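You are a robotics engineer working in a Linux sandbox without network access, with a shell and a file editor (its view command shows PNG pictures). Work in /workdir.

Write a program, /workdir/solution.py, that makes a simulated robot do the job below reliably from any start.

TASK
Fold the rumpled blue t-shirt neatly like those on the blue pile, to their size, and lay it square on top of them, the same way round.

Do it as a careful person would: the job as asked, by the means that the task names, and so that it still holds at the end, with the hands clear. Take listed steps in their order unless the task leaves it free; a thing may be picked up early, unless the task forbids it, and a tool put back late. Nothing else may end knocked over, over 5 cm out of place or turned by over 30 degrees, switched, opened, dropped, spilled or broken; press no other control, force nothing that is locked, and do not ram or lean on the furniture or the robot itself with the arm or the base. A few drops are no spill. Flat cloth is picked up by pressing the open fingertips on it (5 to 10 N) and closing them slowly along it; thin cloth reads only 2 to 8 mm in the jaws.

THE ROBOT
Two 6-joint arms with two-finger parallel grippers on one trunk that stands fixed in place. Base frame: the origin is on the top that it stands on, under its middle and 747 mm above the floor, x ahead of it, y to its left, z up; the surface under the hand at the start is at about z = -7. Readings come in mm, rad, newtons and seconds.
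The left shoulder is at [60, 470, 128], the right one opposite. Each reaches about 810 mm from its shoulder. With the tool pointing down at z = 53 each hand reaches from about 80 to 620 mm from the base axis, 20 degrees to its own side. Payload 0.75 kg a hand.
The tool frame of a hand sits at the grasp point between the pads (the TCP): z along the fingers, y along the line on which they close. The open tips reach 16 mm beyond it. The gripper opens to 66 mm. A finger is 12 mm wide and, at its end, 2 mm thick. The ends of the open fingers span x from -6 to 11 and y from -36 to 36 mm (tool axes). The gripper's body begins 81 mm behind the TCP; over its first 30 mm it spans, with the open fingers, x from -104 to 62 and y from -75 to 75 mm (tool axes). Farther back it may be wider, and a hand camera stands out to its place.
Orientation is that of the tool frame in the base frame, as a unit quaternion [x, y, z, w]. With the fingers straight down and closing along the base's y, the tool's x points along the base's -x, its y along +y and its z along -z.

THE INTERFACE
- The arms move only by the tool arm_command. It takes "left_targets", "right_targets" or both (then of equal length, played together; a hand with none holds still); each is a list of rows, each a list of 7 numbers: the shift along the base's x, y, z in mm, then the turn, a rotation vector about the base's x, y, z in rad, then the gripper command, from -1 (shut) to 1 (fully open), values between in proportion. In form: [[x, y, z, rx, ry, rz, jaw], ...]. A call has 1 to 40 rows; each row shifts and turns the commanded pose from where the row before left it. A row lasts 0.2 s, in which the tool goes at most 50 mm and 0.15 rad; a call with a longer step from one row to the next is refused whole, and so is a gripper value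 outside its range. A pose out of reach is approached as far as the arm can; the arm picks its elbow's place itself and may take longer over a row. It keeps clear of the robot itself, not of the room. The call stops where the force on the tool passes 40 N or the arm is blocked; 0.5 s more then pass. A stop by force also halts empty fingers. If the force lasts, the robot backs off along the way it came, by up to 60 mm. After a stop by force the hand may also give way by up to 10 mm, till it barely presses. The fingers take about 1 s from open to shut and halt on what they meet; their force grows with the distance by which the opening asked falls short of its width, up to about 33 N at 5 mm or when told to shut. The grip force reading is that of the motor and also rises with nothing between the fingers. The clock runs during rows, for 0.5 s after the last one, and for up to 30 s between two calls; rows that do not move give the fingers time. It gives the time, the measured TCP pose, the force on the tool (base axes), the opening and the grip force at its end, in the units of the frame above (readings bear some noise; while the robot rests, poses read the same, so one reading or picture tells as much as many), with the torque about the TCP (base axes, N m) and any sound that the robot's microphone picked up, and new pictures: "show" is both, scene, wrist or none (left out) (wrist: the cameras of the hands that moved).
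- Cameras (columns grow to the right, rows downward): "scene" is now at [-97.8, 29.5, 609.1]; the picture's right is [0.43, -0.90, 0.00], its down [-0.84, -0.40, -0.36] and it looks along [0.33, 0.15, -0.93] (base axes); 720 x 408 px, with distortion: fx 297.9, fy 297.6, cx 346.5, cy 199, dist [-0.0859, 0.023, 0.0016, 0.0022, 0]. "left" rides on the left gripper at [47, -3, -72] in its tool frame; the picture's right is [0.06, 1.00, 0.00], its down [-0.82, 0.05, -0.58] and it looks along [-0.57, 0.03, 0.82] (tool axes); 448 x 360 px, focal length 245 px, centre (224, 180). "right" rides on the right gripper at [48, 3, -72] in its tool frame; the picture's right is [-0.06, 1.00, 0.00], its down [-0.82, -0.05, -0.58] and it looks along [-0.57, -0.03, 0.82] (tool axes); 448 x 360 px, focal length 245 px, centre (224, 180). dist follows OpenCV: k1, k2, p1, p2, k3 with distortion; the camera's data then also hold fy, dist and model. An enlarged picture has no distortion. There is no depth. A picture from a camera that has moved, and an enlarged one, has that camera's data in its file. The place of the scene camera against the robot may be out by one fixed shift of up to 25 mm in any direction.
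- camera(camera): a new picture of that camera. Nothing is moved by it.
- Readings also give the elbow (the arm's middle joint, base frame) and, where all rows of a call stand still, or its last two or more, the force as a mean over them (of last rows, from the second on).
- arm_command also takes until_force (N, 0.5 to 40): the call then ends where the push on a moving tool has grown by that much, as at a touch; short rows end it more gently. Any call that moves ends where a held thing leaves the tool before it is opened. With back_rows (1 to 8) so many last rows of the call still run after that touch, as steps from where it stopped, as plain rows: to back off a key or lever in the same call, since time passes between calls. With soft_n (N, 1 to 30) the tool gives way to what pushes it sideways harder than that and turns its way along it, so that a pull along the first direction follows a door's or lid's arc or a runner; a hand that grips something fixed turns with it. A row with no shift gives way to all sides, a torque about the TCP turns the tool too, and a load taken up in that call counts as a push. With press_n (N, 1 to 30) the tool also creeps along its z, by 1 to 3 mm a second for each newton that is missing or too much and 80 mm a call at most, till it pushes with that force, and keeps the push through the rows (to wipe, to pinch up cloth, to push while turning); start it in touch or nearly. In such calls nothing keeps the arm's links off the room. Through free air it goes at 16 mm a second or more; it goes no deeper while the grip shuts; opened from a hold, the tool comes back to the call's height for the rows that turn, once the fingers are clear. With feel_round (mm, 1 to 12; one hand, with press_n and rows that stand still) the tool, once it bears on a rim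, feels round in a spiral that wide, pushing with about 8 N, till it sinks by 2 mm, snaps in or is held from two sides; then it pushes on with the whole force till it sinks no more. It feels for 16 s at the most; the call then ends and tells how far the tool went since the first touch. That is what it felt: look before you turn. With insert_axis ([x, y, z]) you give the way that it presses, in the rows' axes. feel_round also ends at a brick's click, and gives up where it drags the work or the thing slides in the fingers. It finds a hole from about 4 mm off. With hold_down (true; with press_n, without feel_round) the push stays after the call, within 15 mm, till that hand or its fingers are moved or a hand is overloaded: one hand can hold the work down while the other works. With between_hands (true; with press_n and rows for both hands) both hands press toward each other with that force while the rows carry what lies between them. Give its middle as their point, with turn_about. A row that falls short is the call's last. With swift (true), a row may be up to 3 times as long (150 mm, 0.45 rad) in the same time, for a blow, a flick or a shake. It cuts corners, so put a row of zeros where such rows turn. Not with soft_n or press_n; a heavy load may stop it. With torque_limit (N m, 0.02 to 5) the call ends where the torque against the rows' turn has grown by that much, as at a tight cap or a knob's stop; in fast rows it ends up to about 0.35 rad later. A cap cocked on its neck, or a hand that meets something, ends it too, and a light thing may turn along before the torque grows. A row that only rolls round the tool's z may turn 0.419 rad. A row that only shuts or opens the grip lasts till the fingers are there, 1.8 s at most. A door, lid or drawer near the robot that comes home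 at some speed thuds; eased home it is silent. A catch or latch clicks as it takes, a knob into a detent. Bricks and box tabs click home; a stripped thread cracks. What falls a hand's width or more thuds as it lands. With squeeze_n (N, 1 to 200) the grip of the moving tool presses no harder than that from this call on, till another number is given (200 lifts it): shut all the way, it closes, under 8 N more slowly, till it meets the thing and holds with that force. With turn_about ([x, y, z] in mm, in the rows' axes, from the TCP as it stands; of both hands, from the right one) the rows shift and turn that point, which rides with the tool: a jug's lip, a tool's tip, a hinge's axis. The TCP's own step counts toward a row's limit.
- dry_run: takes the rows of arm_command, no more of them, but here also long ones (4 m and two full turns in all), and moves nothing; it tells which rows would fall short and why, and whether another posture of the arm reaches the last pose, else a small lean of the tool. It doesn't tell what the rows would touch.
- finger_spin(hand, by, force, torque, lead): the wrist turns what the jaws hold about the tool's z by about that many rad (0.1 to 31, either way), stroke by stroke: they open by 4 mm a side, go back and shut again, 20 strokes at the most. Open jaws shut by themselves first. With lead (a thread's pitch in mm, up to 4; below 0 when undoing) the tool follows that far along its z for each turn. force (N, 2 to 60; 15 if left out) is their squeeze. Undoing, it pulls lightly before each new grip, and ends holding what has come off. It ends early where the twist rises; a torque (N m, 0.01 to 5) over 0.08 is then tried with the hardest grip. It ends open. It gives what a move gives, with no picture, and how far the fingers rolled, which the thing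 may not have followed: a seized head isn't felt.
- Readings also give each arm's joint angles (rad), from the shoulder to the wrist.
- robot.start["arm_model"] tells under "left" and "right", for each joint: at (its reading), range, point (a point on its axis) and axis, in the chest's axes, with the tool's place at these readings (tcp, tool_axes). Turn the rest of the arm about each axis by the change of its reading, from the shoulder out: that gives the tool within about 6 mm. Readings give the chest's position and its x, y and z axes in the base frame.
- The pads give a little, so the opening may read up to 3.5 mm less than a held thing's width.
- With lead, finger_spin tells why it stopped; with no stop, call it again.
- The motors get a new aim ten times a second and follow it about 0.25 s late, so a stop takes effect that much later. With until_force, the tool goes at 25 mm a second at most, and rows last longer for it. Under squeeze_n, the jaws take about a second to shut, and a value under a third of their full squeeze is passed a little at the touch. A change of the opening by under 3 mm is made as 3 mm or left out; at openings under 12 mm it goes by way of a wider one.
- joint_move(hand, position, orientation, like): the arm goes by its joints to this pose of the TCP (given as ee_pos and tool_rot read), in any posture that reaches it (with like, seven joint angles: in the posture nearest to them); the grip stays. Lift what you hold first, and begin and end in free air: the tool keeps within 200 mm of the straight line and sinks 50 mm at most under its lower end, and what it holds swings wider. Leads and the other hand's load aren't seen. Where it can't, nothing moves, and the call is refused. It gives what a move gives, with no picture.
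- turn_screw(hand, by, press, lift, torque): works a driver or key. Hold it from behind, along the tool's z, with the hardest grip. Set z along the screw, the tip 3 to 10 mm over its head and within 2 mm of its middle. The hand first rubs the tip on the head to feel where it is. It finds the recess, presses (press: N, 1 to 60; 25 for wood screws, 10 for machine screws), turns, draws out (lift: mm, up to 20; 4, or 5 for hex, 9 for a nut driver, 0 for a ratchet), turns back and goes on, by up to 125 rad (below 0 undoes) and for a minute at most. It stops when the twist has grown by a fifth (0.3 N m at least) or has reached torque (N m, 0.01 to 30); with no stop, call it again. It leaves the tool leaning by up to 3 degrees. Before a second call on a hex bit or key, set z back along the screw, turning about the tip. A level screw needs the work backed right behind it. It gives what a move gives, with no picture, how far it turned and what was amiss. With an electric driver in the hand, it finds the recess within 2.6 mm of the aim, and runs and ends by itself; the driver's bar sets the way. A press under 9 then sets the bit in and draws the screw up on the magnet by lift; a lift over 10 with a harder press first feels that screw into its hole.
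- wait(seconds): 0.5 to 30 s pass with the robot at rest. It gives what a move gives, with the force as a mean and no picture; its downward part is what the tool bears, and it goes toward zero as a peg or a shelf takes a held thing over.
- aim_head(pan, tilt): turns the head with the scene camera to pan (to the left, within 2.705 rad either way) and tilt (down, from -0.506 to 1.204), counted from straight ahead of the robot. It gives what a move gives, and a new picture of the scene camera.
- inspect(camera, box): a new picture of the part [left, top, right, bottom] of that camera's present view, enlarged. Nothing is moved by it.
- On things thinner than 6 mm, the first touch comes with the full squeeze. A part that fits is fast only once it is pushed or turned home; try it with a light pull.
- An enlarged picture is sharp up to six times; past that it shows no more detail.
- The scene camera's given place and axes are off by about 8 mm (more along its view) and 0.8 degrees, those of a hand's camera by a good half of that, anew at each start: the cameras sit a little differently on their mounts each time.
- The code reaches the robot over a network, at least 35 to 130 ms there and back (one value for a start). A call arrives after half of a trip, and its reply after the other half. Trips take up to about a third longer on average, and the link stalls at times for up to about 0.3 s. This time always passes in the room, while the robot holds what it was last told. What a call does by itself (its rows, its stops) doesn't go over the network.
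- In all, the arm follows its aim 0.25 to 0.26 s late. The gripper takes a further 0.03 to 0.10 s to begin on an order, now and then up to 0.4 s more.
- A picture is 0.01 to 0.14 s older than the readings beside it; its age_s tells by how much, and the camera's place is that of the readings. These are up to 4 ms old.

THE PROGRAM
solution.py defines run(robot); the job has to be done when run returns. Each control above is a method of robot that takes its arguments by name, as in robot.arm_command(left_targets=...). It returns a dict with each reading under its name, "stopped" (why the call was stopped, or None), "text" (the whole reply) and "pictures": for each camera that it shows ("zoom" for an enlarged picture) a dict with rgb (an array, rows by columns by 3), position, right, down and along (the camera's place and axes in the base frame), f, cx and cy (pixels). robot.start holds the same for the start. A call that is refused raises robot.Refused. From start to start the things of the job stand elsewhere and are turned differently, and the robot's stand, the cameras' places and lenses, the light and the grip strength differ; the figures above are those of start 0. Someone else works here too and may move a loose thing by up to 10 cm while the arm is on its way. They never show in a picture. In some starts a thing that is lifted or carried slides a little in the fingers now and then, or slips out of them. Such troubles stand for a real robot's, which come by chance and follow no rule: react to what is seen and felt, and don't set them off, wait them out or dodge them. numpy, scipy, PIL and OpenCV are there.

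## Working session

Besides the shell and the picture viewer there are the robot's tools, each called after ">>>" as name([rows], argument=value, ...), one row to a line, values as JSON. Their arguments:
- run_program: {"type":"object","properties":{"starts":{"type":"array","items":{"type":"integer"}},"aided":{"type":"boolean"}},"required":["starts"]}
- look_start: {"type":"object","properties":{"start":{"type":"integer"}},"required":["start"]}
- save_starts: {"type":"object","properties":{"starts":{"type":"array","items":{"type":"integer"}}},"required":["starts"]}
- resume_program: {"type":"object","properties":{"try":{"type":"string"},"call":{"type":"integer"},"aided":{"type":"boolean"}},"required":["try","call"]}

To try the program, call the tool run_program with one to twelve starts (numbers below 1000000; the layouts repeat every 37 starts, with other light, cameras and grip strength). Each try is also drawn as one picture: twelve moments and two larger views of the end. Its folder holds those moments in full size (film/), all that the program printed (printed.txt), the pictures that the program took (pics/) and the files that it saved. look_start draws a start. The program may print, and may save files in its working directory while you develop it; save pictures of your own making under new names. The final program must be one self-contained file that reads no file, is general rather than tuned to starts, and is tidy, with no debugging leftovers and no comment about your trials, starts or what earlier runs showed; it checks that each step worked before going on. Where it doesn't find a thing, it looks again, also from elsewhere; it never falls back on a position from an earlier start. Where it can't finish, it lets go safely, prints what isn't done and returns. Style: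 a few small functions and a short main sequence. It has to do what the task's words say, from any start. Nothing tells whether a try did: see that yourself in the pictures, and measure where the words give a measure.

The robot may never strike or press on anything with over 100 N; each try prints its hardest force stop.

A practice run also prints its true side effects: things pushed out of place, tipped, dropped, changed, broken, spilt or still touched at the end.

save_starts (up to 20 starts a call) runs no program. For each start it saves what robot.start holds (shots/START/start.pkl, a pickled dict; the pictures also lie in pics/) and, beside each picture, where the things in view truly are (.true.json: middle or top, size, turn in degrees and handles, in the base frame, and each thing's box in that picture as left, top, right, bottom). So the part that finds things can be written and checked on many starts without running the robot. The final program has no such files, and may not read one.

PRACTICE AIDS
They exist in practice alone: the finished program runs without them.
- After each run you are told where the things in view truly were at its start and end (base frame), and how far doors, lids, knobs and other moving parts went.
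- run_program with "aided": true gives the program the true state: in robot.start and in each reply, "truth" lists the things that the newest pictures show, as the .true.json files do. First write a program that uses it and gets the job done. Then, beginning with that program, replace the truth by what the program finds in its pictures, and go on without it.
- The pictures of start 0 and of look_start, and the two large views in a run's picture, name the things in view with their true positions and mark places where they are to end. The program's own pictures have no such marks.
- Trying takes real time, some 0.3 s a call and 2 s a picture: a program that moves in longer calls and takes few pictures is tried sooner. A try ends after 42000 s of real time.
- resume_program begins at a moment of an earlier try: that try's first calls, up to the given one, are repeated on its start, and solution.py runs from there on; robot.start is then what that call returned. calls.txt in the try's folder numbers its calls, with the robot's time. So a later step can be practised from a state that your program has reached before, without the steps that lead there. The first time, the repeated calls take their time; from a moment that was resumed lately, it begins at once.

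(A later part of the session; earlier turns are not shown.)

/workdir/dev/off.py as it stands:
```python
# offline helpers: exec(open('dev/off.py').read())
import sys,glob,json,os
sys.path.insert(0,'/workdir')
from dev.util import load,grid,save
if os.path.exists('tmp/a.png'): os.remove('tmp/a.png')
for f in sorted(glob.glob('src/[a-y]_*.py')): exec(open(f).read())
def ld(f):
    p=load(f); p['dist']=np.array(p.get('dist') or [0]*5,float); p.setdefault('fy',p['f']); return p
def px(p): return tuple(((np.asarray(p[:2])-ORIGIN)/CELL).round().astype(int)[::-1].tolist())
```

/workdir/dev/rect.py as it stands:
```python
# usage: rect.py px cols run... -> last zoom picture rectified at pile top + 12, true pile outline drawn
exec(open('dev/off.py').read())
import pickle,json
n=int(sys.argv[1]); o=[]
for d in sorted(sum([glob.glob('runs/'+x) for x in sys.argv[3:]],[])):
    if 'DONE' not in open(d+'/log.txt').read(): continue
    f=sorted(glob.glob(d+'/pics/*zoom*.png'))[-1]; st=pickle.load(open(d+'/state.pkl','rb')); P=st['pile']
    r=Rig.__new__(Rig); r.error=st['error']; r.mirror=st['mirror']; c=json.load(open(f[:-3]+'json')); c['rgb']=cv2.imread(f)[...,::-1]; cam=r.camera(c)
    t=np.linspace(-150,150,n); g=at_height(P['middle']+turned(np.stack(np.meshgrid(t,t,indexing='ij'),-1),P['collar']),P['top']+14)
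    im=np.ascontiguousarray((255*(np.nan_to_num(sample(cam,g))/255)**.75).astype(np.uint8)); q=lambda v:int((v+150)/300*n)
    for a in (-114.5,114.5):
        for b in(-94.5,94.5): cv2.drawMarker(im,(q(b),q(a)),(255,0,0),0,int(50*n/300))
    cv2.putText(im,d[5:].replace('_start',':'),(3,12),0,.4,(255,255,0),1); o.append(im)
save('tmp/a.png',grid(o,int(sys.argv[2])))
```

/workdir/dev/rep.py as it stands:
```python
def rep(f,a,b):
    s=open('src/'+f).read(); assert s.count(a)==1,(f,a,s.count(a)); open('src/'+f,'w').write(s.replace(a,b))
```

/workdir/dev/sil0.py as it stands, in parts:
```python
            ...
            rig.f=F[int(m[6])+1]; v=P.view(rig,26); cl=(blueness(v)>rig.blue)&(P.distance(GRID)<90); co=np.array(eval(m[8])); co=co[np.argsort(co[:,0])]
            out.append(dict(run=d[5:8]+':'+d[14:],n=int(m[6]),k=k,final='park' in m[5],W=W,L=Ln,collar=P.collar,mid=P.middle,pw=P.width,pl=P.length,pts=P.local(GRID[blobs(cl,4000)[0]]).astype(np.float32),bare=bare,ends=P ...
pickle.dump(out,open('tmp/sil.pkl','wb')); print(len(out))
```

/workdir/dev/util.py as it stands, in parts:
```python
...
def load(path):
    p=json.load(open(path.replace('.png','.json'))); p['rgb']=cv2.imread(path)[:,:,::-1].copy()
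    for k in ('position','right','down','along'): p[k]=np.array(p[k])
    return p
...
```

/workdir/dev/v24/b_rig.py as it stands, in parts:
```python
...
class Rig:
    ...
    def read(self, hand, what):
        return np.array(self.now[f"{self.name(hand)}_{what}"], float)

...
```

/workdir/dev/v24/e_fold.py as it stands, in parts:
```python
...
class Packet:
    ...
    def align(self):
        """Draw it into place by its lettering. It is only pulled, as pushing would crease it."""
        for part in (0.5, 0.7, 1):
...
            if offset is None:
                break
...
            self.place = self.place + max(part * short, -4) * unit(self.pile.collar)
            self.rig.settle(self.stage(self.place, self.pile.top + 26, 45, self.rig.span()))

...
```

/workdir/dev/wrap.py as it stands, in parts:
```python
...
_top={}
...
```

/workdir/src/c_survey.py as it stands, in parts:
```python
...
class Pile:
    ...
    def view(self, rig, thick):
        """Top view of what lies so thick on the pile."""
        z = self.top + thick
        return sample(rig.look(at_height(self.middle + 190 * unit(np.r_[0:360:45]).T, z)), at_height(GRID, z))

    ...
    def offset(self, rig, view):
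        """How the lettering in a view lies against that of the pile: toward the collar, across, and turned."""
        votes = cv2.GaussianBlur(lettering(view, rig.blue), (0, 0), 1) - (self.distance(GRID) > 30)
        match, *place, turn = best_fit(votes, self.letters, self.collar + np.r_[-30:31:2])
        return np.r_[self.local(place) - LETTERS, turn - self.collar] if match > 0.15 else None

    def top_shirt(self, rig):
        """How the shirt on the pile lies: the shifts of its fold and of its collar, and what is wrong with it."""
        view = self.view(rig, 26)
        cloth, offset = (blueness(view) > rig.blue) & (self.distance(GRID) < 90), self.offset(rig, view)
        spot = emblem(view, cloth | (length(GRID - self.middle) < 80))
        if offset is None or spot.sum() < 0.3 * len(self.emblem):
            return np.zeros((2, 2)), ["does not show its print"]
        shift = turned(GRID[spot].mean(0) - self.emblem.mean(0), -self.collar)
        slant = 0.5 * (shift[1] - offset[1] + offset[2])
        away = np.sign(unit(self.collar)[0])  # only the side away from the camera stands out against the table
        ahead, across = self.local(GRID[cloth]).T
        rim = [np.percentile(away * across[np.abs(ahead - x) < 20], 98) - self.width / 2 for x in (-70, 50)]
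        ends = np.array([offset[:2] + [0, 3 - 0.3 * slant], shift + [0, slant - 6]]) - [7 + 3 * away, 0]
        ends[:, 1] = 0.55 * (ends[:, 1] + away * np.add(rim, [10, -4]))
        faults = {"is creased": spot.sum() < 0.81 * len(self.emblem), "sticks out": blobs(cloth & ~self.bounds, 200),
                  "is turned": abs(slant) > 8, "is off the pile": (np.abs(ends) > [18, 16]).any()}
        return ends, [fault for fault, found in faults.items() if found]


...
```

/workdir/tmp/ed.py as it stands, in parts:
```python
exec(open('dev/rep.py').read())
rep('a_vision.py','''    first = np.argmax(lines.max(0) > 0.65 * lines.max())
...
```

```bash
cd /workdir && grep -h "^PILE" runs/072_start374/log.txt; grep -n "PILE\|TRUEP" -B3 -A3 dev/wrap.py | cut -c1-260 | head -60
```

```text
30-    if t:
31-        t=max(t,key=lambda t:t['centre'][2]); p=np.r_[t['centre'],t['yaw']]
32-        if p[2]>38: _top[1]=dict(centre=list(map(float,t['centre'])),yaw=float(t['yaw']))
33:        if p[2]>38 and abs(p-_top.setdefault(0,p)).max()>2: log('PILE MOVED',_N[0],_where(),p-_top[0]); _top[0]=p
34-_top={}
35-Rig.play=_p
36-def _save(name,im): cv2.imwrite(f'v{_N[0]:03d}_{name}.png',np.ascontiguousarray(np.nan_to_num(im).clip(0,255).astype(np.uint8)[:,:,::-1]))
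--
94-    if s and p:
95-        s=s[0]; a=p['yaw']+90; a+=180*(abs(wrap(a*rig.mirror[1]-rig.pile.collar))>90)
96-        f=lambda v:(turned(np.array(v)[...,:2]-p['centre'][:2],-a)*[1,rig.mirror[1]]).round().astype(int).tolist()
97:        log('TRUEP c',f(s['centre']),'corners',f(s['corners']),'neck',f(s['neck']),'mid/top',s['centre'][2]-p['centre'][2]-10,s['top_z']-p['centre'][2]-10,'open',s.get('lies_open')); _last['full']=s
98-_of=Pile.offset
99-def _o(s,*a):
100-    r=_of(s,*a); c=printed_blob(a[1],a[0].blue)[0]; sp=emblem(a[1],c|(length(GRID-s.middle)<80)); peek(a[0]); log('OFFSET',None if r is None else r.round(),'emblem',round(sp.sum()/len(s.emblem),2),sp.any() and turned(GRID[sp].mean(0)-s.emblem.mean(0),-s.co
```

```bash
cd /workdir && sed -n 84,94p dev/wrap.py | cut -c1-250; sed -n 100,140p dev/wrap.py | cut -c1-250; ls runs/072_start374; ls shots | head -50 | tr '\n' ' '; python3 - <<'E'
import json,glob
f=sorted(glob.glob('shots/0/pics/*scene*true.json'))
print(open(f[0]).read()[:2500] if f else None)
E
```

```text
def _s(s,rig,g):
    r=_si(s,rig,g); (x,y),hh,n=s.place((s.near+s.far)/2,s.right+g[1]),170,260
    t=np.linspace(hh,-hh,n); im=np.nan_to_num(sample(_last['cam'],at_height(np.stack(np.meshgrid(x+t,y+t,indexing='ij'),-1),rig.table+6))); im=np.ascontiguousarray(im.astype(np.uint8))
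    cv2.polylines(im,[np.int32((hh-(turned(s.edge+r,s.turn)-[x,y]))[:,::-1]*n/2/hh)],True,(255,0,0),1); _save('ws',im)
    tr=None if s.neck is None or _neck(rig) is None else turned(_neck(rig)-s.neck,-s.turn)
    log('SIGHT',(r-g).round(),'err',tr is not None and (r-tr).round())
    return r
Folded.sighted=_s
def _true(rig):
    T=_last.get('truth') or []; s=[t for t in T if 'own_corners' in t]; p=_top.get(1)
    if s and p:
    r=_of(s,*a); c=printed_blob(a[1],a[0].blue)[0]; sp=emblem(a[1],c|(length(GRID-s.middle)<80)); peek(a[0]); log('OFFSET',None if r is None else r.round(),'emblem',round(sp.sum()/len(s.emblem),2),sp.any() and turned(GRID[sp].mean(0)-s.emblem.mean(0)
Pile.offset=_o
_survey=survey
def survey(rig):
    _survey(rig); p=rig.pile
    log('survey',rig.mirror[1],np.round(rig.edge,2),'pile',p.middle.round(),round(p.collar,1),round(p.width),round(p.length),round(p.top,1),'table',round(rig.table,1))
    _pk.dump({k:(dict(v.__dict__,shadow=np.packbits(v.shadow),bounds=np.packbits(v.bounds)) if k=='pile' else v) for k,v in rig.__dict__.items() if k not in('robot','now','scene','opening')},open('state.pkl','wb'))
def resumed(robot,state,n):
    import zlib,base64
    rig=Rig(robot); st=_pk.loads(zlib.decompress(base64.b64decode(state))); _N[0]=n
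    p=Pile.__new__(Pile); p.__dict__=st['pile']; p.shadow=np.unpackbits(p.shadow)[:CELLS[0]*CELLS[1]].reshape(CELLS)>0; p.bounds=np.unpackbits(p.bounds).reshape(CELLS)>0 if hasattr(p,'bounds') else None; st['pile']=p; rig.__dict__.update(st)
    open('state.pkl','wb').write(zlib.decompress(base64.b64decode(state)))
    rig.aim(0.0); rig.opening={h:0 if rig.read(h,'finger_gap')<18 else float(rig.read(h,'finger_gap')) for h in HANDS}
    return rig
STATE=None
def run(robot):
    robot=_Count(robot)
    try:
        rig=resumed(robot,*STATE[min(STATE,key=lambda t:abs(t-robot.start['time']))]) if STATE else Rig(robot)
        job(rig)
    except Exception as e:
        log('FAILED',_tb.format_exc()[-700:] if not isinstance(e,Setback) else e)
_ts=Pile.top_shirt
def _t(s,rig):
    r=_ts(s,rig); log('TOP',r[0].round().astype(int).tolist(),r[1]); return r
Pile.top_shirt=_t
calls.txt
film
film.png
log.txt
m012.npz
m013.npz
m034.npz
m044.npz
m045.npz
m049.npz
m061.npz
m063.npz
m064.npz
m074.npz
m075.npz
m079.npz
m091.npz
m101.npz
m102.npz
m106.npz
m119.npz
m120.npz
m130.npz
m141.npz
m153.npz
m164.npz
m168.npz
m177.npz
m182.npz
m198.npz
pics
printed.txt
solution.py
state.pkl
v012_top.png
v013_top.png
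v034_top.png
v044_top.png
v045_top.png
v049_top.png
v061_top.png
v063_top.png
v064_top.png
v074_top.png
v075_top.png
v079_top.png
v091_top.png
v101_top.png
v102_top.png
v106_top.png
v119_top.png
v120_top.png
v130_top.png
v141_top.png
v153_top.png
v164_top.png
v168_top.png
v177_top.png
v182_top.png
v191_ws.png
v198_top.png
v212_wp.png
v214_wp.png
v216_wp.png
v232_wp.png
v240_wp.png
v250_wp.png
v258_wp.png
v266_wp.png
v268_wp.png
v269_wp.png
0 1 10 11 12 13 14 15 16 17 18 19 2 20 21 22 23 24 25 254 26 27 28 29 3 30 31 32 33 34 35 36 4 5 6 7 8 9 {"time_s": 0.0, "things": [{"name": "rumpled blue t-shirt", "centre": [189.0, 171.0, 18.0], "corners": [[110.0, 109.0, 24.0], [264.0, 58.0, 0.0], [249.0, 269.0, 0.0], [90.0, 232.0, -2.0]], "top_z": 66.0, "own_corners": [[205.0, 160.0, -6.0], [186.0, 224.0, -6.0], [173.0, 264.0, -2.0], [236.0, 83.0, -6.0]], "lies_open": 0.24, "neck": [217.0, 282.0, -6.0], "box": [291, 122, 406, 204]}, {"name": "folded blue t-shirt", "centre": [135.0, -229.0, 45.0], "size": [189.0, 229.0, 21.0], "yaw": -93.0, "tilt": 0, "foot_top_z": [34.0, 55.0], "box": [463, 197, 575, 330]}, {"name": "folded blue t-shirt", "centre": [148.0, -231.0, 23.0], "size": [189.0, 229.0, 21.0], "yaw": -92.0, "tilt": 0, "foot_top_z": [11.0, 36.0], "box": [461, 199, 491, 298]}, {"name": "folded blue t-shirt", "centre": [139.0, -227.0, 3.0], "size": [189.0, 229.0, 21.0], "yaw": -94.0, "tilt": 0, "foot_top_z": [-10.0, 15.0], "box": [452, 203, 533, 328]}]}
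```

```bash
cd /workdir && for s in 370 374 377 379 397 407 411 369 371 372 375; do echo -n "$s "; grep -h "^survey" runs/072_start$s/log.txt | grep pile; done; python3 - <<'E'
import numpy as np
d=np.load('runs/072_start374/m198.npz'); print({k:d[k].shape for k in d})
E
sed -i "s/if 'DONE' not in open(d+'\/log.txt').read(): continue/if 'stack.park' not in open(d+'\/log.txt').read(): continue/" dev/rect.py; python3 dev/rect.py 250 4 072_start377 072_start379 072_start397 072_start411
```

```text
370 survey -1.0 [ 6.38e+02 -5.00e-02] pile [131. 228.] 2.4 188 229 56.4 table -4.0
374 survey -1.0 [ 6.46e+02 -7.00e-02] pile [134. 196.] 3.3 190 231 51.8 table -4.0
377 survey -1.0 [ 6.34e+02 -9.00e-02] pile [116. 222.] 4.8 193 232 54.6 table -4.0
379 survey -1.0 [ 6.62e+02 -6.00e-02] pile [155. 227.] 3.0 189 229 52.9 table -4.0
397 survey -1.0 [ 6.18e+02 -2.00e-02] pile [121. 242.] 0.0 192 230 52.6 table -4.0
407 survey -1.0 [ 6.42e+02 -5.00e-02] pile [131. 227.] 2.4 186 225 61.2 table -4.0
411 survey -1.0 [ 5.98e+02 -8.00e-02] pile [ 81. 243.] 3.6 190 228 59.9 table -4.0
369 survey 1.0 [4.26e+02 2.00e-02] pile [209. 227.] -180.0 190 230 51.5 table -4.0
371 survey 1.0 [ 4.82e+02 -1.00e-02] pile [256. 281.] -178.4 186 224 55.5 table -4.0
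372 survey 1.0 [4.02e+02 4.00e-02] pile [184. 232.] 178.4 188 229 57.2 table -4.0
375 survey 1.0 [ 4.42e+02 -6.00e-02] pile [204. 246.] -175.7 191 229 53.3 table -4.0
{'mask': (440, 600), 'view': (440, 600, 3)}
```

View /workdir/tmp/a.png

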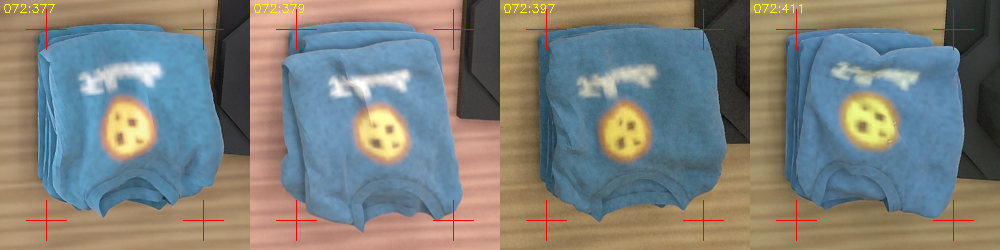

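```bash
cd /workdir && python3 dev/sil0.py '069_*' '070_*' '071_*' '068_*' '067_*' '072_*'; cat > dev/sil5.py <<'E'
import pickle,numpy as np
np.set_printoptions(linewidth=200,suppress=True)
D=pickle.load(open('tmp/sil.pkl','rb')); R=[]
for d in D:
    if abs(d['c'][1])>60 or '368' in d['run'] or '268' in d['run'] or not d['ends'].any(): continue
    o=np.sign(np.cos(np.radians(d['collar']))); p=d['pts']; co=d['co']; b=d['bare']
    s=o*(np.percentile(o*p[np.abs(p[:,1])<60,0],98)-114.5); sb=o*(np.median([ (o*b[np.abs(b[:,1]-y)<3,0]).max() for y in range(-60,61,6)])-114.5)
    R.append([o,*d['ends'][:,0],s,d['L']-229,co[:2,0].mean()+114.5,co[2:,0].mean()-114.5,d['c'][0],d['final'],sb,d['mid'][0]-200])
R=np.array(R)
def fit(n,r,cols,y):
    X=np.c_[r[:,cols],np.ones(len(r))]; y=r[:,y]; b=np.linalg.lstsq(X,y,rcond=None)[0]; e=y-X@b; print('  ',n,b.round(2),'res',e.std().round(1))
for m in -1,1:
    r=R[(R[:,0]==m)&(R[:,8]>0)]; print(m,len(r),r.mean(0).round(1),r.std(0).round(1))
    fit('fold~print,L',r,[1,4],5); fit('fold~sil',r,[3],5); fit('sil~print,L',r,[1,4],3); fit('col~print',r,[2],6); fit('col~sil',r,[3],6); fit('c~print,L',r,[2,4],7);fit('c~print,L,x',r,[2,4,10],7); fit('c~L',r,[4],7); fit('print~L',r,[4],1)
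E
python3 dev/sil5.py
```

```text
285
-1 48 [ -1.    7.6   6.   23.5  -7.1  19.4 -17.4  -3.9   1.   28.   -5.1] [ 0.   4.8  5.4  8.2  6.6  8.7  8.   7.2  0.   2.6 43.7]
   fold~print,L [ 0.92 -0.84  6.41] res 6.9
   fold~sil [ 0.98 -3.54] res 3.5
   sil~print,L [ 0.9  -0.94 10.01] res 5.9
   col~print [  1.04 -23.59] res 5.7
   col~sil [  0.5  -29.19] res 6.9
   c~print,L [  0.77  -0.52 -12.13] res 5.7
   c~print,L,x [  0.63  -0.45   0.07 -10.48] res 5.0
   c~L [-0.3 -6. ] res 6.9
   print~L [ 0.34 10.07] res 4.3
1 16 [  1.   -2.2  -4.  -22.5  -5.6  11.4 -28.9 -12.6   1.  -30.4 -72.5] [ 0.   4.3  5.4  5.7  7.4  7.2  7.8  6.1  0.   1.3 19.5]
   fold~print,L [ 0.82 -0.73  9.13] res 4.7
   fold~sil [ 0.64 25.76] res 6.2
   sil~print,L [  0.86  -0.34 -22.59] res 4.3
   col~print [  0.08 -28.59] res 7.8
   col~sil [ 0.99 -6.52] res 5.4
   c~print,L [  0.41  -0.69 -14.83] res 3.9
   c~print,L,x [  0.42  -0.7   -0.01 -15.34] res 3.9
   c~L [ -0.57 -15.74] res 4.4
   print~L [ 0.19 -1.12] res 4.0
```

```bash
cd /workdir && cat src/c_z_pattern.py src/d_unfold.py; grep -v "#[0-9]* t" runs/072_start373/log.txt | cut -c1-170 | head -40; python3 dev/zs.py 2>/dev/null; ls runs/072_start373/*top.png | tr '\n' ' '
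```

```text
# A flat shirt: u across from its middle, v up from its hem. Its sides are folded in along u = +-FOLD.
HEM, CUFF, SLEEVE, FOLD, NECK = np.array([[152, 0], [205, 246], [253, 327], [85, 416], [54, 432]], float)
HALF = np.array([HEM, [162, 259], CUFF, SLEEVE, [150, 384], FOLD, NECK, [25, 424]])
WAIST, SEAM = np.array([[97, 20], [109, 379]], float)  # where the fold line is pinched
PATTERN = np.r_[HALF, HALF[::-1] * [-1, 1]]
RIM = np.concatenate([np.linspace(a, b, int(length(b - a) / 5), endpoint=False)
                      for a, b in zip(PATTERN, np.roll(PATTERN, -1, 0))])


class Shirt:
    """The flat pattern, matched to the part of the shirt that lies on the table in front of the hands."""

    def __init__(self, view, mask, flat, turns):
        self.flat, self.face_up = flat, area(printed(view, mask)) > 100
        self.area = area(mask & flat)
        self.depth = CELL * (ndimage.distance_transform_edt(mask) - ndimage.distance_transform_edt(~mask))
        votes = cv2.resize(np.float32(flat * (2.0 * mask - 1)), None, fx=0.25, fy=0.25, interpolation=cv2.INTER_AREA)
        cell, middle, found = 4 * CELL, np.array([0, 220]), []
        for turn in turns:
            shape = turned(PATTERN - middle, turn)[:, ::-1] / cell + 40
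            stencil = cv2.fillPoly(np.zeros((81, 81), np.float32), [np.int32(shape * 8)], 1, shift=3)
            score = cv2.filter2D(votes, -1, stencil, borderType=cv2.BORDER_CONSTANT)
            best = ORIGIN + cell * (np.array(np.unravel_index(score.argmax(), score.shape)) + 0.4)
            found.append((score.max() / votes.clip(0).sum(), *(best - turned(middle, turn)), turn))
        self.match, *pose = max(found)
        self.pose, self.misfit = self.refine(np.array(pose), np.ones(len(RIM)))

    def refine(self, start, weights):
        """The pose that best lays the weighted rim on the outline, and how far off it still is."""
        def read(field, pose):
            cells = (pose[:2] + turned(RIM, pose[2]) - ORIGIN) / CELL
            return ndimage.map_coordinates(field, cells.T, order=1, output=float)
        weights = weights * read(self.flat, start)
        pose = least_squares(lambda p: np.r_[weights * read(self.depth, p), 0.1 * (p - start)], start,
                             loss="soft_l1", f_scale=3).x
        return pose, np.abs(read(self.depth, pose)) @ weights / max(weights.sum(), 1e-6)

    def find(self, point):
        """Where a point of the pattern lies, how the cloth is turned there, and the misfit around it."""
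        pose, misfit = self.refine(self.pose, np.exp(-(length(RIM - point) / 130) ** 2))
        return pose[:2] + turned(point, pose[2]), pose[2], misfit

    def spot(self, place):
        """The point of the pattern that lies at a place."""
        return turned(place - self.pose[:2], -self.pose[2])


# ---------------------------------------------------------------- opening the shirt out

PATIENCE = 1200  # seconds after which the shirt is not picked up anew
NEAT = (0.93, 0.89)  # the share of a laid shirt that has to match the pattern, at first and as time runs out
DIAGONAL = length(HEM - SLEEVE * [-1, 1]) - 40  # between grips at a corner of the hem and the opposite sleeve

# Pairs of points for the left and the right hand. Laying the shirt out by the second pair bares the first.
HOLDS = [(WAIST, SEAM), (HEM, SEAM)]

# Ways in which the shirt hangs: the x at which each hand begins to lay it down, and how deep it hangs there.
# Held across its middle it hangs doubled, and held by a side it lands with that side folded in.
DOUBLED, CORNERED, CREASED = ((70, 50), (255, 255)), ((40, -40), (275, 305)), ((70, -40), (235, 305))


def nip(rig, hand, tip, outward):
    """The place for a pinch that takes an edge or corner, with one finger outside it.

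    The left hand has only one way round, from which it turns along with the shirt and twists no corner.
    """
    point = tip - 4 * unit(outward)
    return point, rig.stance(hand, point, [outward + 90] if hand == L else [outward + 90, outward - 90]), outward + 180


def take_tip(rig, hand, toward=None):
    """Pinch the shirt's sharpest tip, or the one that lies farthest in a direction."""
    _, mask = shirt_view(rig)
    tips = corners(mask, 45 if toward is None else 25)
    if toward is not None:
        edge = outline(mask)
        ahead = edge @ unit(toward)
        tips.sort(key=lambda c: -c[0] @ unit(toward))
        tips.insert(sum(p @ unit(toward) > ahead.max() - 35 for p, _ in tips), (edge[ahead.argmax()], toward))
    for tip, outward in tips:
        try:
            place = nip(rig, hand, tip, outward)
        except Setback:
            continue
        if rig.room(tip) > 20 and length(GRID[rig.pile.shadow] - tip).min() > 30:
            return rig.pinch({hand: place}, EDGE)
    raise Lost("no tip of the shirt is within reach")


def trail(rig, hand):
    """Let the shirt hang from one hand, lay its lowest point down and take that with the other hand.

    Gives the length of cloth between the hands.
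    """
    here = rig.tip(hand)
    if hand == R:
        start, way = [np.clip(rig.edge[0] - 160, 170, 240), min(rig.pile.side - 70, 60)], -90
    else:
        start, way = [min(rig.edge[0] - 200, 170), -90], np.interp(rig.pile.side, [60, 200], [15, 55])

    def stage(gone, z):
        return {hand: ([*(start + gone * unit(way)), z], -72 * OUT[hand])}
    rig.withdraw([OTHER[hand]])
    rig.move({hand: ([(here[0] + 220) / 2, min(here[1], 20), max(here[2], 250)], rig.heading(hand))},
             stage(80, 450), stage(0, 520))
    rig.grip([hand], 0, 4)
    if hand == R:
        rig.move(stage(0, 470), stage(140, 350), stage(270, 230), {R: ([240, start[1] - 480, 25], 90)}, step=32)
        take_tip(rig, L, way + 180)
        return rig.span() + 20
    for short in (0, 140):
        rig.move(stage(0, 470 - short), stage(140, 350 - short), stage(190, 300 - short), step=32)
        if min((GRID[shirt_view(rig)[1]] - start) @ unit(way)) < 75:
            take_tip(rig, R, way + 180)
            return DIAGONAL - short
    raise Setback("the shirt hangs in a bunch")


def lay_out(rig, span, hang):
    """Hang the shirt from both hands and lay it out away from the robot, along the table's far edge."""
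    firsts, depths = hang
    away = rig.away()
    y = turned(rig.pile.middle, -away)[1] - rig.pile.width / 2
    y = min(y + 45, 180) if hang == DOUBLED else min(y - 75, 60)
    last = min(np.clip(320, rig.edge[0] - 16, rig.edge[0] + 15), 430 if hang == DOUBLED else 378 + 0.3 * y)
    wound = 115 * (hang == CORNERED)  # the left hand turns along with the corner that it holds

    def stage(xs, z, lean=0):
        left, right = turned(np.c_[xs, [y, y - span]], away)
        out = right - SHOULDER[R][:2]
        push = out * max(115 / length(out) - 1, 0)
        high = max(rig.table + z, rig.pile.top + 50 - 4 * rig.pile.distance(left + push))
        return {L: ([*(left + push), high], away - 90 + wound, 0 if wound else -lean),
                R: ([*(right + push), rig.table + z], away + 90, lean)}

    def ahead(z, first, depth):
        wiped = np.clip(last - 1.1 * (depth - 23), first + 35, first + 75)
        return np.interp(z, [max(depth - 15 - (last - wiped) / 1.1, 8), depth - 15, depth + 15], [last, wiped, first])

    def laying(z):
        return stage([ahead(z, *side) for side in zip(firsts, depths)], z, 30 * max(1 - z / 280, 0))
    rig.move({h: (np.maximum(rig.tip(h), [130, -np.inf, 170]), rig.heading(h)) for h in HANDS},
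             stage([200, 200], min(depths[1] + 60, 420)), laying(min(depths[1] + 50, 420)), step=38)
    rig.move(laying(depths[1] + 20), step=8)
    rig.move(*map(laying, np.linspace(depths[1] - 15, 8, 8)), step=32)


def laid_shirt(rig, hang):
    """The shirt as it lies in front of the hands that have laid it out."""
    view, mask = shirt_view(rig)
    ahead = (GRID - rig.tip(R)[:2]) @ unit(rig.away())
    return Shirt(view, mask, (ahead < -50) & ~rig.pile.shadow & np.isfinite(view[..., 0]),
                 range(0, 360, 3) if hang == DOUBLED else range(150, 220, 3))


def grip_at(rig, shirt, hand, point):
    """The place for a pinch at a point of the pattern, which has to lie flat and bare."""
    place, turn, misfit = shirt.find(point)
    while off_plates(place - [20, 0]) < 26:
        place = place + [0, 2]
    if misfit > 9 or place[0] > rig.tip(hand)[0] - 90:
        raise Setback("the shirt does not lie open")
    return place, rig.stance(hand, place, [turn + 90 * OUT[hand]]), turn + angle([0.3 * point[0], 220] - point)


def next_hold(rig, shirt, least_match):
    """The best pair of points to hold next, and the pinches that it takes; None if there is none."""
    if shirt.match < least_match or shirt.area < 45000 or abs(wrap(shirt.pose[2])) < 100:
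        return None
    for pair in [np.multiply(pair, [side, 1]) for pair in HOLDS for side in (1, -1)]:
        kept = pair[0, 1] == HEM[1]
        if kept and length(shirt.spot(rig.tip(L)[:2]) - pair[0]) > 80:
            continue
        try:
            return pair, {h: grip_at(rig, shirt, h, p) for h, p in zip(HANDS, pair) if h == R or not kept}
        except Setback:
            continue
    return None


def on_pile(rig):
    """Whether the shirt lies on the pile rather than on the table."""
    with suppress(Lost):
        if area(shirt_view(rig)[1]) > 15000:
            return False
    return rig.pile.covered(rig)


def pick_up(rig):
    """Get hold of a tip of the shirt with the right hand, wherever it is."""
    rig.clear()
    if on_pile(rig):
        place = rig.pile.middle + 70 * unit(rig.pile.collar)
        rig.pinch({L: (place, bearing(L, place), 0)}, INSIDE, rig.pile.top + 30)
        rig.clear()
    try:
        take_tip(rig, R)
    except Lost:
        take_tip(rig, L)
        trail(rig, L)


def change_hold(rig, shirt, changes):
    """Work toward a hold by a corner of the hem in the left hand and the opposite sleeve in the right.

    Where the shirt lies open and one hand has its part already, the other takes its own. Otherwise one hand
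    takes the tip that points at the robot, and the other the lowest point of the shirt as it hangs from there.
    Gives the length of cloth between the hands.
    """
    _, mask = shirt_view(rig)
    stuck, turn = changes[-2:] == [L, L], shirt.pose[2] % 360
    lies_open = shirt.match > 0.85 and shirt.area > 43000
    if lies_open and 193 < turn < 222 and changes[-1:] != [R]:
        changes.append(R)
        rig.release([R])
        take_tip(rig, R, turn + 20)
        return DIAGONAL
    rig.shift({L: [0, -45, 0]}, step=15)
    if lies_open and 258 < turn < 285:
        corner = nip(rig, L, shirt.find([18 - HEM[0], 0])[0], turn - 100)
        rig.release([L])
        rig.pinch({L: corner}, EDGE)
        return DIAGONAL - 10
    known = lies_open and shirt.area > 60000 and 165 < turn < 258
    toward = turn - 45 if known else 210 if stuck else 170
    tip = max((p for p, _ in corners(mask, 35)), key=lambda p: p @ unit(toward), default=ORIGIN)
    sleeve = any(30 < length(p - tip) < 105 for p, _ in corners(mask, 30)) or lies_open and 35 < turn < 65
    changes.append(R if (stuck or sleeve) and not known else L)
    rig.release(changes[-1:])
    take_tip(rig, changes[-1], toward)
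    return trail(rig, changes[-1])


def open_out(rig):
    """From any state, try to lay the shirt out face down with its far side folded in."""
    pick_up(rig)
    span, hang, face_down, changes, turns = trail(rig, R), DOUBLED, False, [], 0
    while hang != DOUBLED or rig.now["time"] < PATIENCE + 100:
        lay_out(rig, span, hang)
        shirt = laid_shirt(rig, hang)
        if face_down and shirt.match > np.interp(rig.now["time"], [400, 900], NEAT):
            return rig.withdraw()
        hold = next_hold(rig, shirt, 0.85 + 0.02 * turns)
        if hold is None:
            span, hang, face_down, turns = change_hold(rig, shirt, changes), DOUBLED, False, 0
        else:
            pair, places = hold
            rig.release(places)
            grips = rig.pinch(places, INSIDE)
            span = length(pair[0] - pair[1]) - sum(length(shirt.find(pair[int(h == R)])[0] - grips[h][0]) for h in grips)
            span, hang = (span + 6, CREASED) if L in places else (span - 15, CORNERED)
            face_down, changes, turns = hang == CREASED and shirt.face_up, [], turns + (hang == CREASED)
    raise Setback("the shirt does not lie open")
survey 1.0 [ 2.66e+02 -1.00e-02] pile [ 39. 216.] -178.8 189 232 54.6 table -4.0
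shirt 0.91 [447.  63. 128.] 7.9 up 49616.0
HOLD spots [[193.0, 68.0], [-171.0, 345.0]] -> ([[152.0, 0.0], [109.0, 379.0]], ['right'])
shirt 0.93 [188.  29. 184.] 8.3 down 78948.0
HOLD spots [[-89.0, -9.0], [-64.0, 354.0]] -> ([[97.0, 20.0], [109.0, 379.0]], ['left', 'right'])
shirt 0.94 [227.  73. 182.] 7.0 up 66792.0
HOLD spots [[-47.0, 16.0], [-34.0, 376.0]] -> ([[97.0, 20.0], [109.0, 379.0]], ['left', 'right'])
shirt 0.91 [210.  74. 184.] 11.0 down 71948.0
HOLD spots [[-63.0, 22.0], [-40.0, 393.0]] -> None
shirt 0.89 [453.  43. 128.] 11.4 down 49544.0
HOLD spots [[214.0, 60.0], [-177.0, 358.0]] -> None
SETBACK the shirt is not in sight
shirt 0.93 [446. 210. 143.] 7.5 up 34260.0
HOLD spots [[117.0, 130.0], [-75.0, 382.0]] -> None
shirt 0.88 [190. 105. 199.] 11.5 down 54232.0
HOLD spots [[-101.0, -35.0], [54.0, 423.0]] -> None
SETBACK the shirt is not in sight
Not done: the shirt does not lie neatly folded on the pile.
runs/072_start373/v012_top.png runs/072_start373/v013_top.png runs/072_start373/v023_top.png runs/072_start373/v032_top.png runs/072_start373/v044_top.png runs/072_start373/v057_top.png runs/072_start373/v077_top.png runs/072_start373/v078_top.png runs/072_start373/v082_top.png runs/072_start373/v094_top.png runs/072_start373/v095_top.png runs/072_start373/v106_top.png runs/072_start373/v107_top.png runs/072_start373/v122_top.png runs/072_start373/v123_top.png runs/072_start373/v132_top.png runs/072_start373/v142_top.png runs/072_start373/v143_top.png runs/072_start373/v147_top.png runs/072_start373/v159_top.png runs/072_start373/v160_top.png runs/072_start373/v170_top.png runs/072_start373/v171_top.png 
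```

```bash
cd /workdir && python3 - <<'E'
import cv2,numpy as np
ims=[cv2.imread(f'runs/072_start373/v{n:03d}_top.png') for n in (44,57,77,94,106,107,142,159,170,171)]
print(ims[0].shape)
ims=[cv2.resize(i,(300,int(300*i.shape[0]/i.shape[1])),interpolation=cv2.INTER_AREA) for i in ims]
cv2.imwrite('tmp/a.png',np.vstack([np.hstack(ims[:5]),np.hstack(ims[5:])]))
E
grep -h "^survey" runs/0[56789]*/log.txt | grep pile | sed 's/\[ */[/' | awk '{gsub(/\[/,"",$3); printf "%d\n",$3}' | sort -n | head -24 | tr '\n' ' '; grep -h "^survey" runs/0[56789]*/log.txt | grep -c pile; grep -B4 "SETBACK" runs/072_start373/log.txt | cut -c1-250
```

```text
(340, 460, 3)
252 254 266 268 308 308 334 336 356 356 356 360 360 360 360 360 360 362 362 362 362 364 364 366 137
HOLD spots [[214.0, 60.0], [-177.0, 358.0]] -> None
open_out.change_hold.shift #108 t216.4 r2025  |l [277,133,7] h-90 t30 F[-8,9,1] g2.6  T[[274,137,4],[206,-70,0],[280,-310,5],[95,29,-4],[100,-201,-4]]
change_hold.release.grip #109 t217.7 r2040  |l [277,133,7] h-89 t30 F[-8,8,1] g25.6  T[[265,-122,-480],[202,-283,-339],[280,-310,5],[327,88,-247],[356,-97,-63]]
change_hold.release.move #110 t219.1 r2052  |l [303,130,85] h-90 t2 F[7,-10,1] g25.6  T[[272,-339,-517],[300,-299,-350],[280,-310,5],[233,-253,-477],[306,-285,-249]]
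SETBACK the shirt is not in sight
--
shirt 0.88 [190. 105. 199.] 11.5 down 54232.0
HOLD spots [[-101.0, -35.0], [54.0, 423.0]] -> None
change_hold.release.grip #172 t335.4 r3230  |r [281,-315,4] h90 t30 F[-6,-2,2] g25.9  T[[212,-81,4],[280,155,8],[225,104,-347],[313,-246,-228],[268,-69,-388]]
change_hold.release.move #173 t336.9 r3237  |r [306,-317,87] h90 t2 F[8,4,1] g25.9  T[[278,187,-283],[271,159,-10],[240,236,-350],[323,159,-503],[226,131,-454]]
SETBACK the shirt is not in sight
```

View /workdir/tmp/a.png

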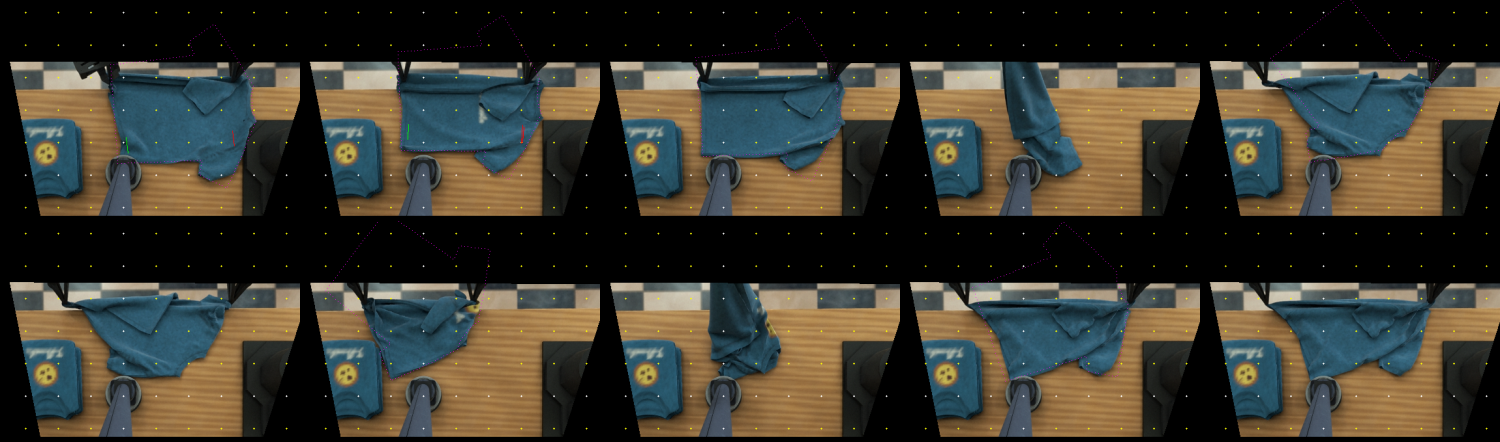

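```bash
cd /workdir && grep -n "self.rig, 36\|/ 2 + 7\|abs(slant) > 8" src/*.py | cut -c1-170; python3 - <<'E'
exec(open('dev/rep.py').read())
rep('e_fold.py','self.pile.view(self.rig, 36))','self.pile.view(self.rig, 45))')
rep('e_fold.py','/ 2 + 7 - offset[0]','/ 2 + 11 - offset[0]')
rep('c_survey.py','''                  "is turned": abs(slant) > 8, "is off the pile": (np.abs(ends) > [18, 16]).any()}''','''                  "is turned": abs(slant + (ends[1, 1] - ends[0, 1]) / 4) > 12,
                  "is off the pile": (np.abs(ends) > [18, 16]).any()}''')
E
sed -i "s/ends=P.top_shirt(rig)\[0\]/ends=(ts:=P.top_shirt(rig))[0],faults=ts[1]/" dev/sil0.py; python3 dev/sil0.py '069_*' '070_*' '071_*' '072_*'; python3 - <<'E'
import pickle,numpy as np
for d in pickle.load(open('/workdir/tmp/sil.pkl','rb')):
    if d['final'] and d['faults']: print(d['run'],d['faults'],d['ends'].round().astype(int).tolist())
E
grep -v "#[0-9]* t" runs/072_start370/log.txt | tail -8 | cut -c1-200; ls runs/072_start370/*top.png | tail -3
```

```text
src/c_survey.py:65:                  "is turned": abs(slant) > 8, "is off the pile": (np.abs(ends) > [18, 16]).any()}
src/e_fold.py:188:            offset = self.pile.offset(self.rig, self.pile.view(self.rig, 36))
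src/e_fold.py:191:            short = (self.length - self.pile.length) / 2 + 7 - offset[0]
201
069:334 ['is off the pile'] [[10, 6], [-1, 21]]
069:337 ['is turned', 'is off the pile'] [[-2, 17], [-8, -5]]
070:345 ['is creased', 'is turned', 'is off the pile'] [[11, -2], [10, 22]]
070:347 ['is off the pile'] [[7, 15], [1, 22]]
070:348 ['is off the pile'] [[-4, 17], [-8, 19]]
070:353 ['is off the pile'] [[13, 21], [9, 18]]
071:357 ['is turned', 'is off the pile'] [[-6, -9], [-7, -31]]
071:360 ['is turned', 'is off the pile'] [[-4, 0], [-7, -28]]
071:362 ['is turned'] [[3, -6], [5, 15]]
071:368 ['does not show its print'] [[0, 0], [0, 0]]
072:379 ['is turned'] [[5, -14], [4, 0]]
072:411 ['is turned', 'is off the pile'] [[-2, 6], [-9, -17]]
FOLDED turn 2.0 near,far,right,left [ 114.  412. -363.   61.] size 298 424 0.75
FOLDED turn 2.5 near,far,right,left [ 220.  395. -360.   57.] size 174 417 0.82
FOLDED turn 2.3 near,far,right,left [ 221.  397. -356.   62.] size 175 418 0.9
== fold_half
SIGHT [-6. 27.] err [ 4. -6.]
FOLDED turn 0.0 near,far,right,left [ 198.  380. -124.   82.] size 182 206 0.93
SETBACK a fold did not come out neat
Not done: the shirt does not lie neatly folded on the pile.
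runs/072_start370/v148_top.png
runs/072_start370/v153_top.png
runs/072_start370/v169_top.png
```

```bash
cd /workdir && python3 dev/fake.py 176 200 186 420 -q | tail -2; cp -r src dev/v25; cat src/*.py > solution.py; python3 - <<'E'
import ast,re
s=open('solution.py').read(); t=ast.parse(s)
names={n.name for n in ast.walk(t) if isinstance(n,(ast.FunctionDef,ast.ClassDef))}|{n.id for n in ast.walk(t) if isinstance(n,ast.Name) and isinstance(n.ctx,ast.Store)}|{n.attr for n in ast.walk(t) if isinstance(n,ast.Attribute) and isinstance(n.ctx,ast.Store)}
print([n for n in names if len(re.findall(r'\b%s\b'%n,s))<2], len(s.splitlines()), max(map(len,s.splitlines())))
print(re.findall(r'.*(?:truth|open\(|log\(|imwrite|pickle|trial).*',s))
E
md5sum solution.py
```

```text
clear
ok
['run'] 1161 123
['    return np.log((green + blue) / (2 * red))', '    logs = np.log(cv2.GaussianBlur(rgb, (0, 0), 1.5) + 8)']
8b4cbe87c5f8b598a4fdc16fe0146ee5  solution.py
```

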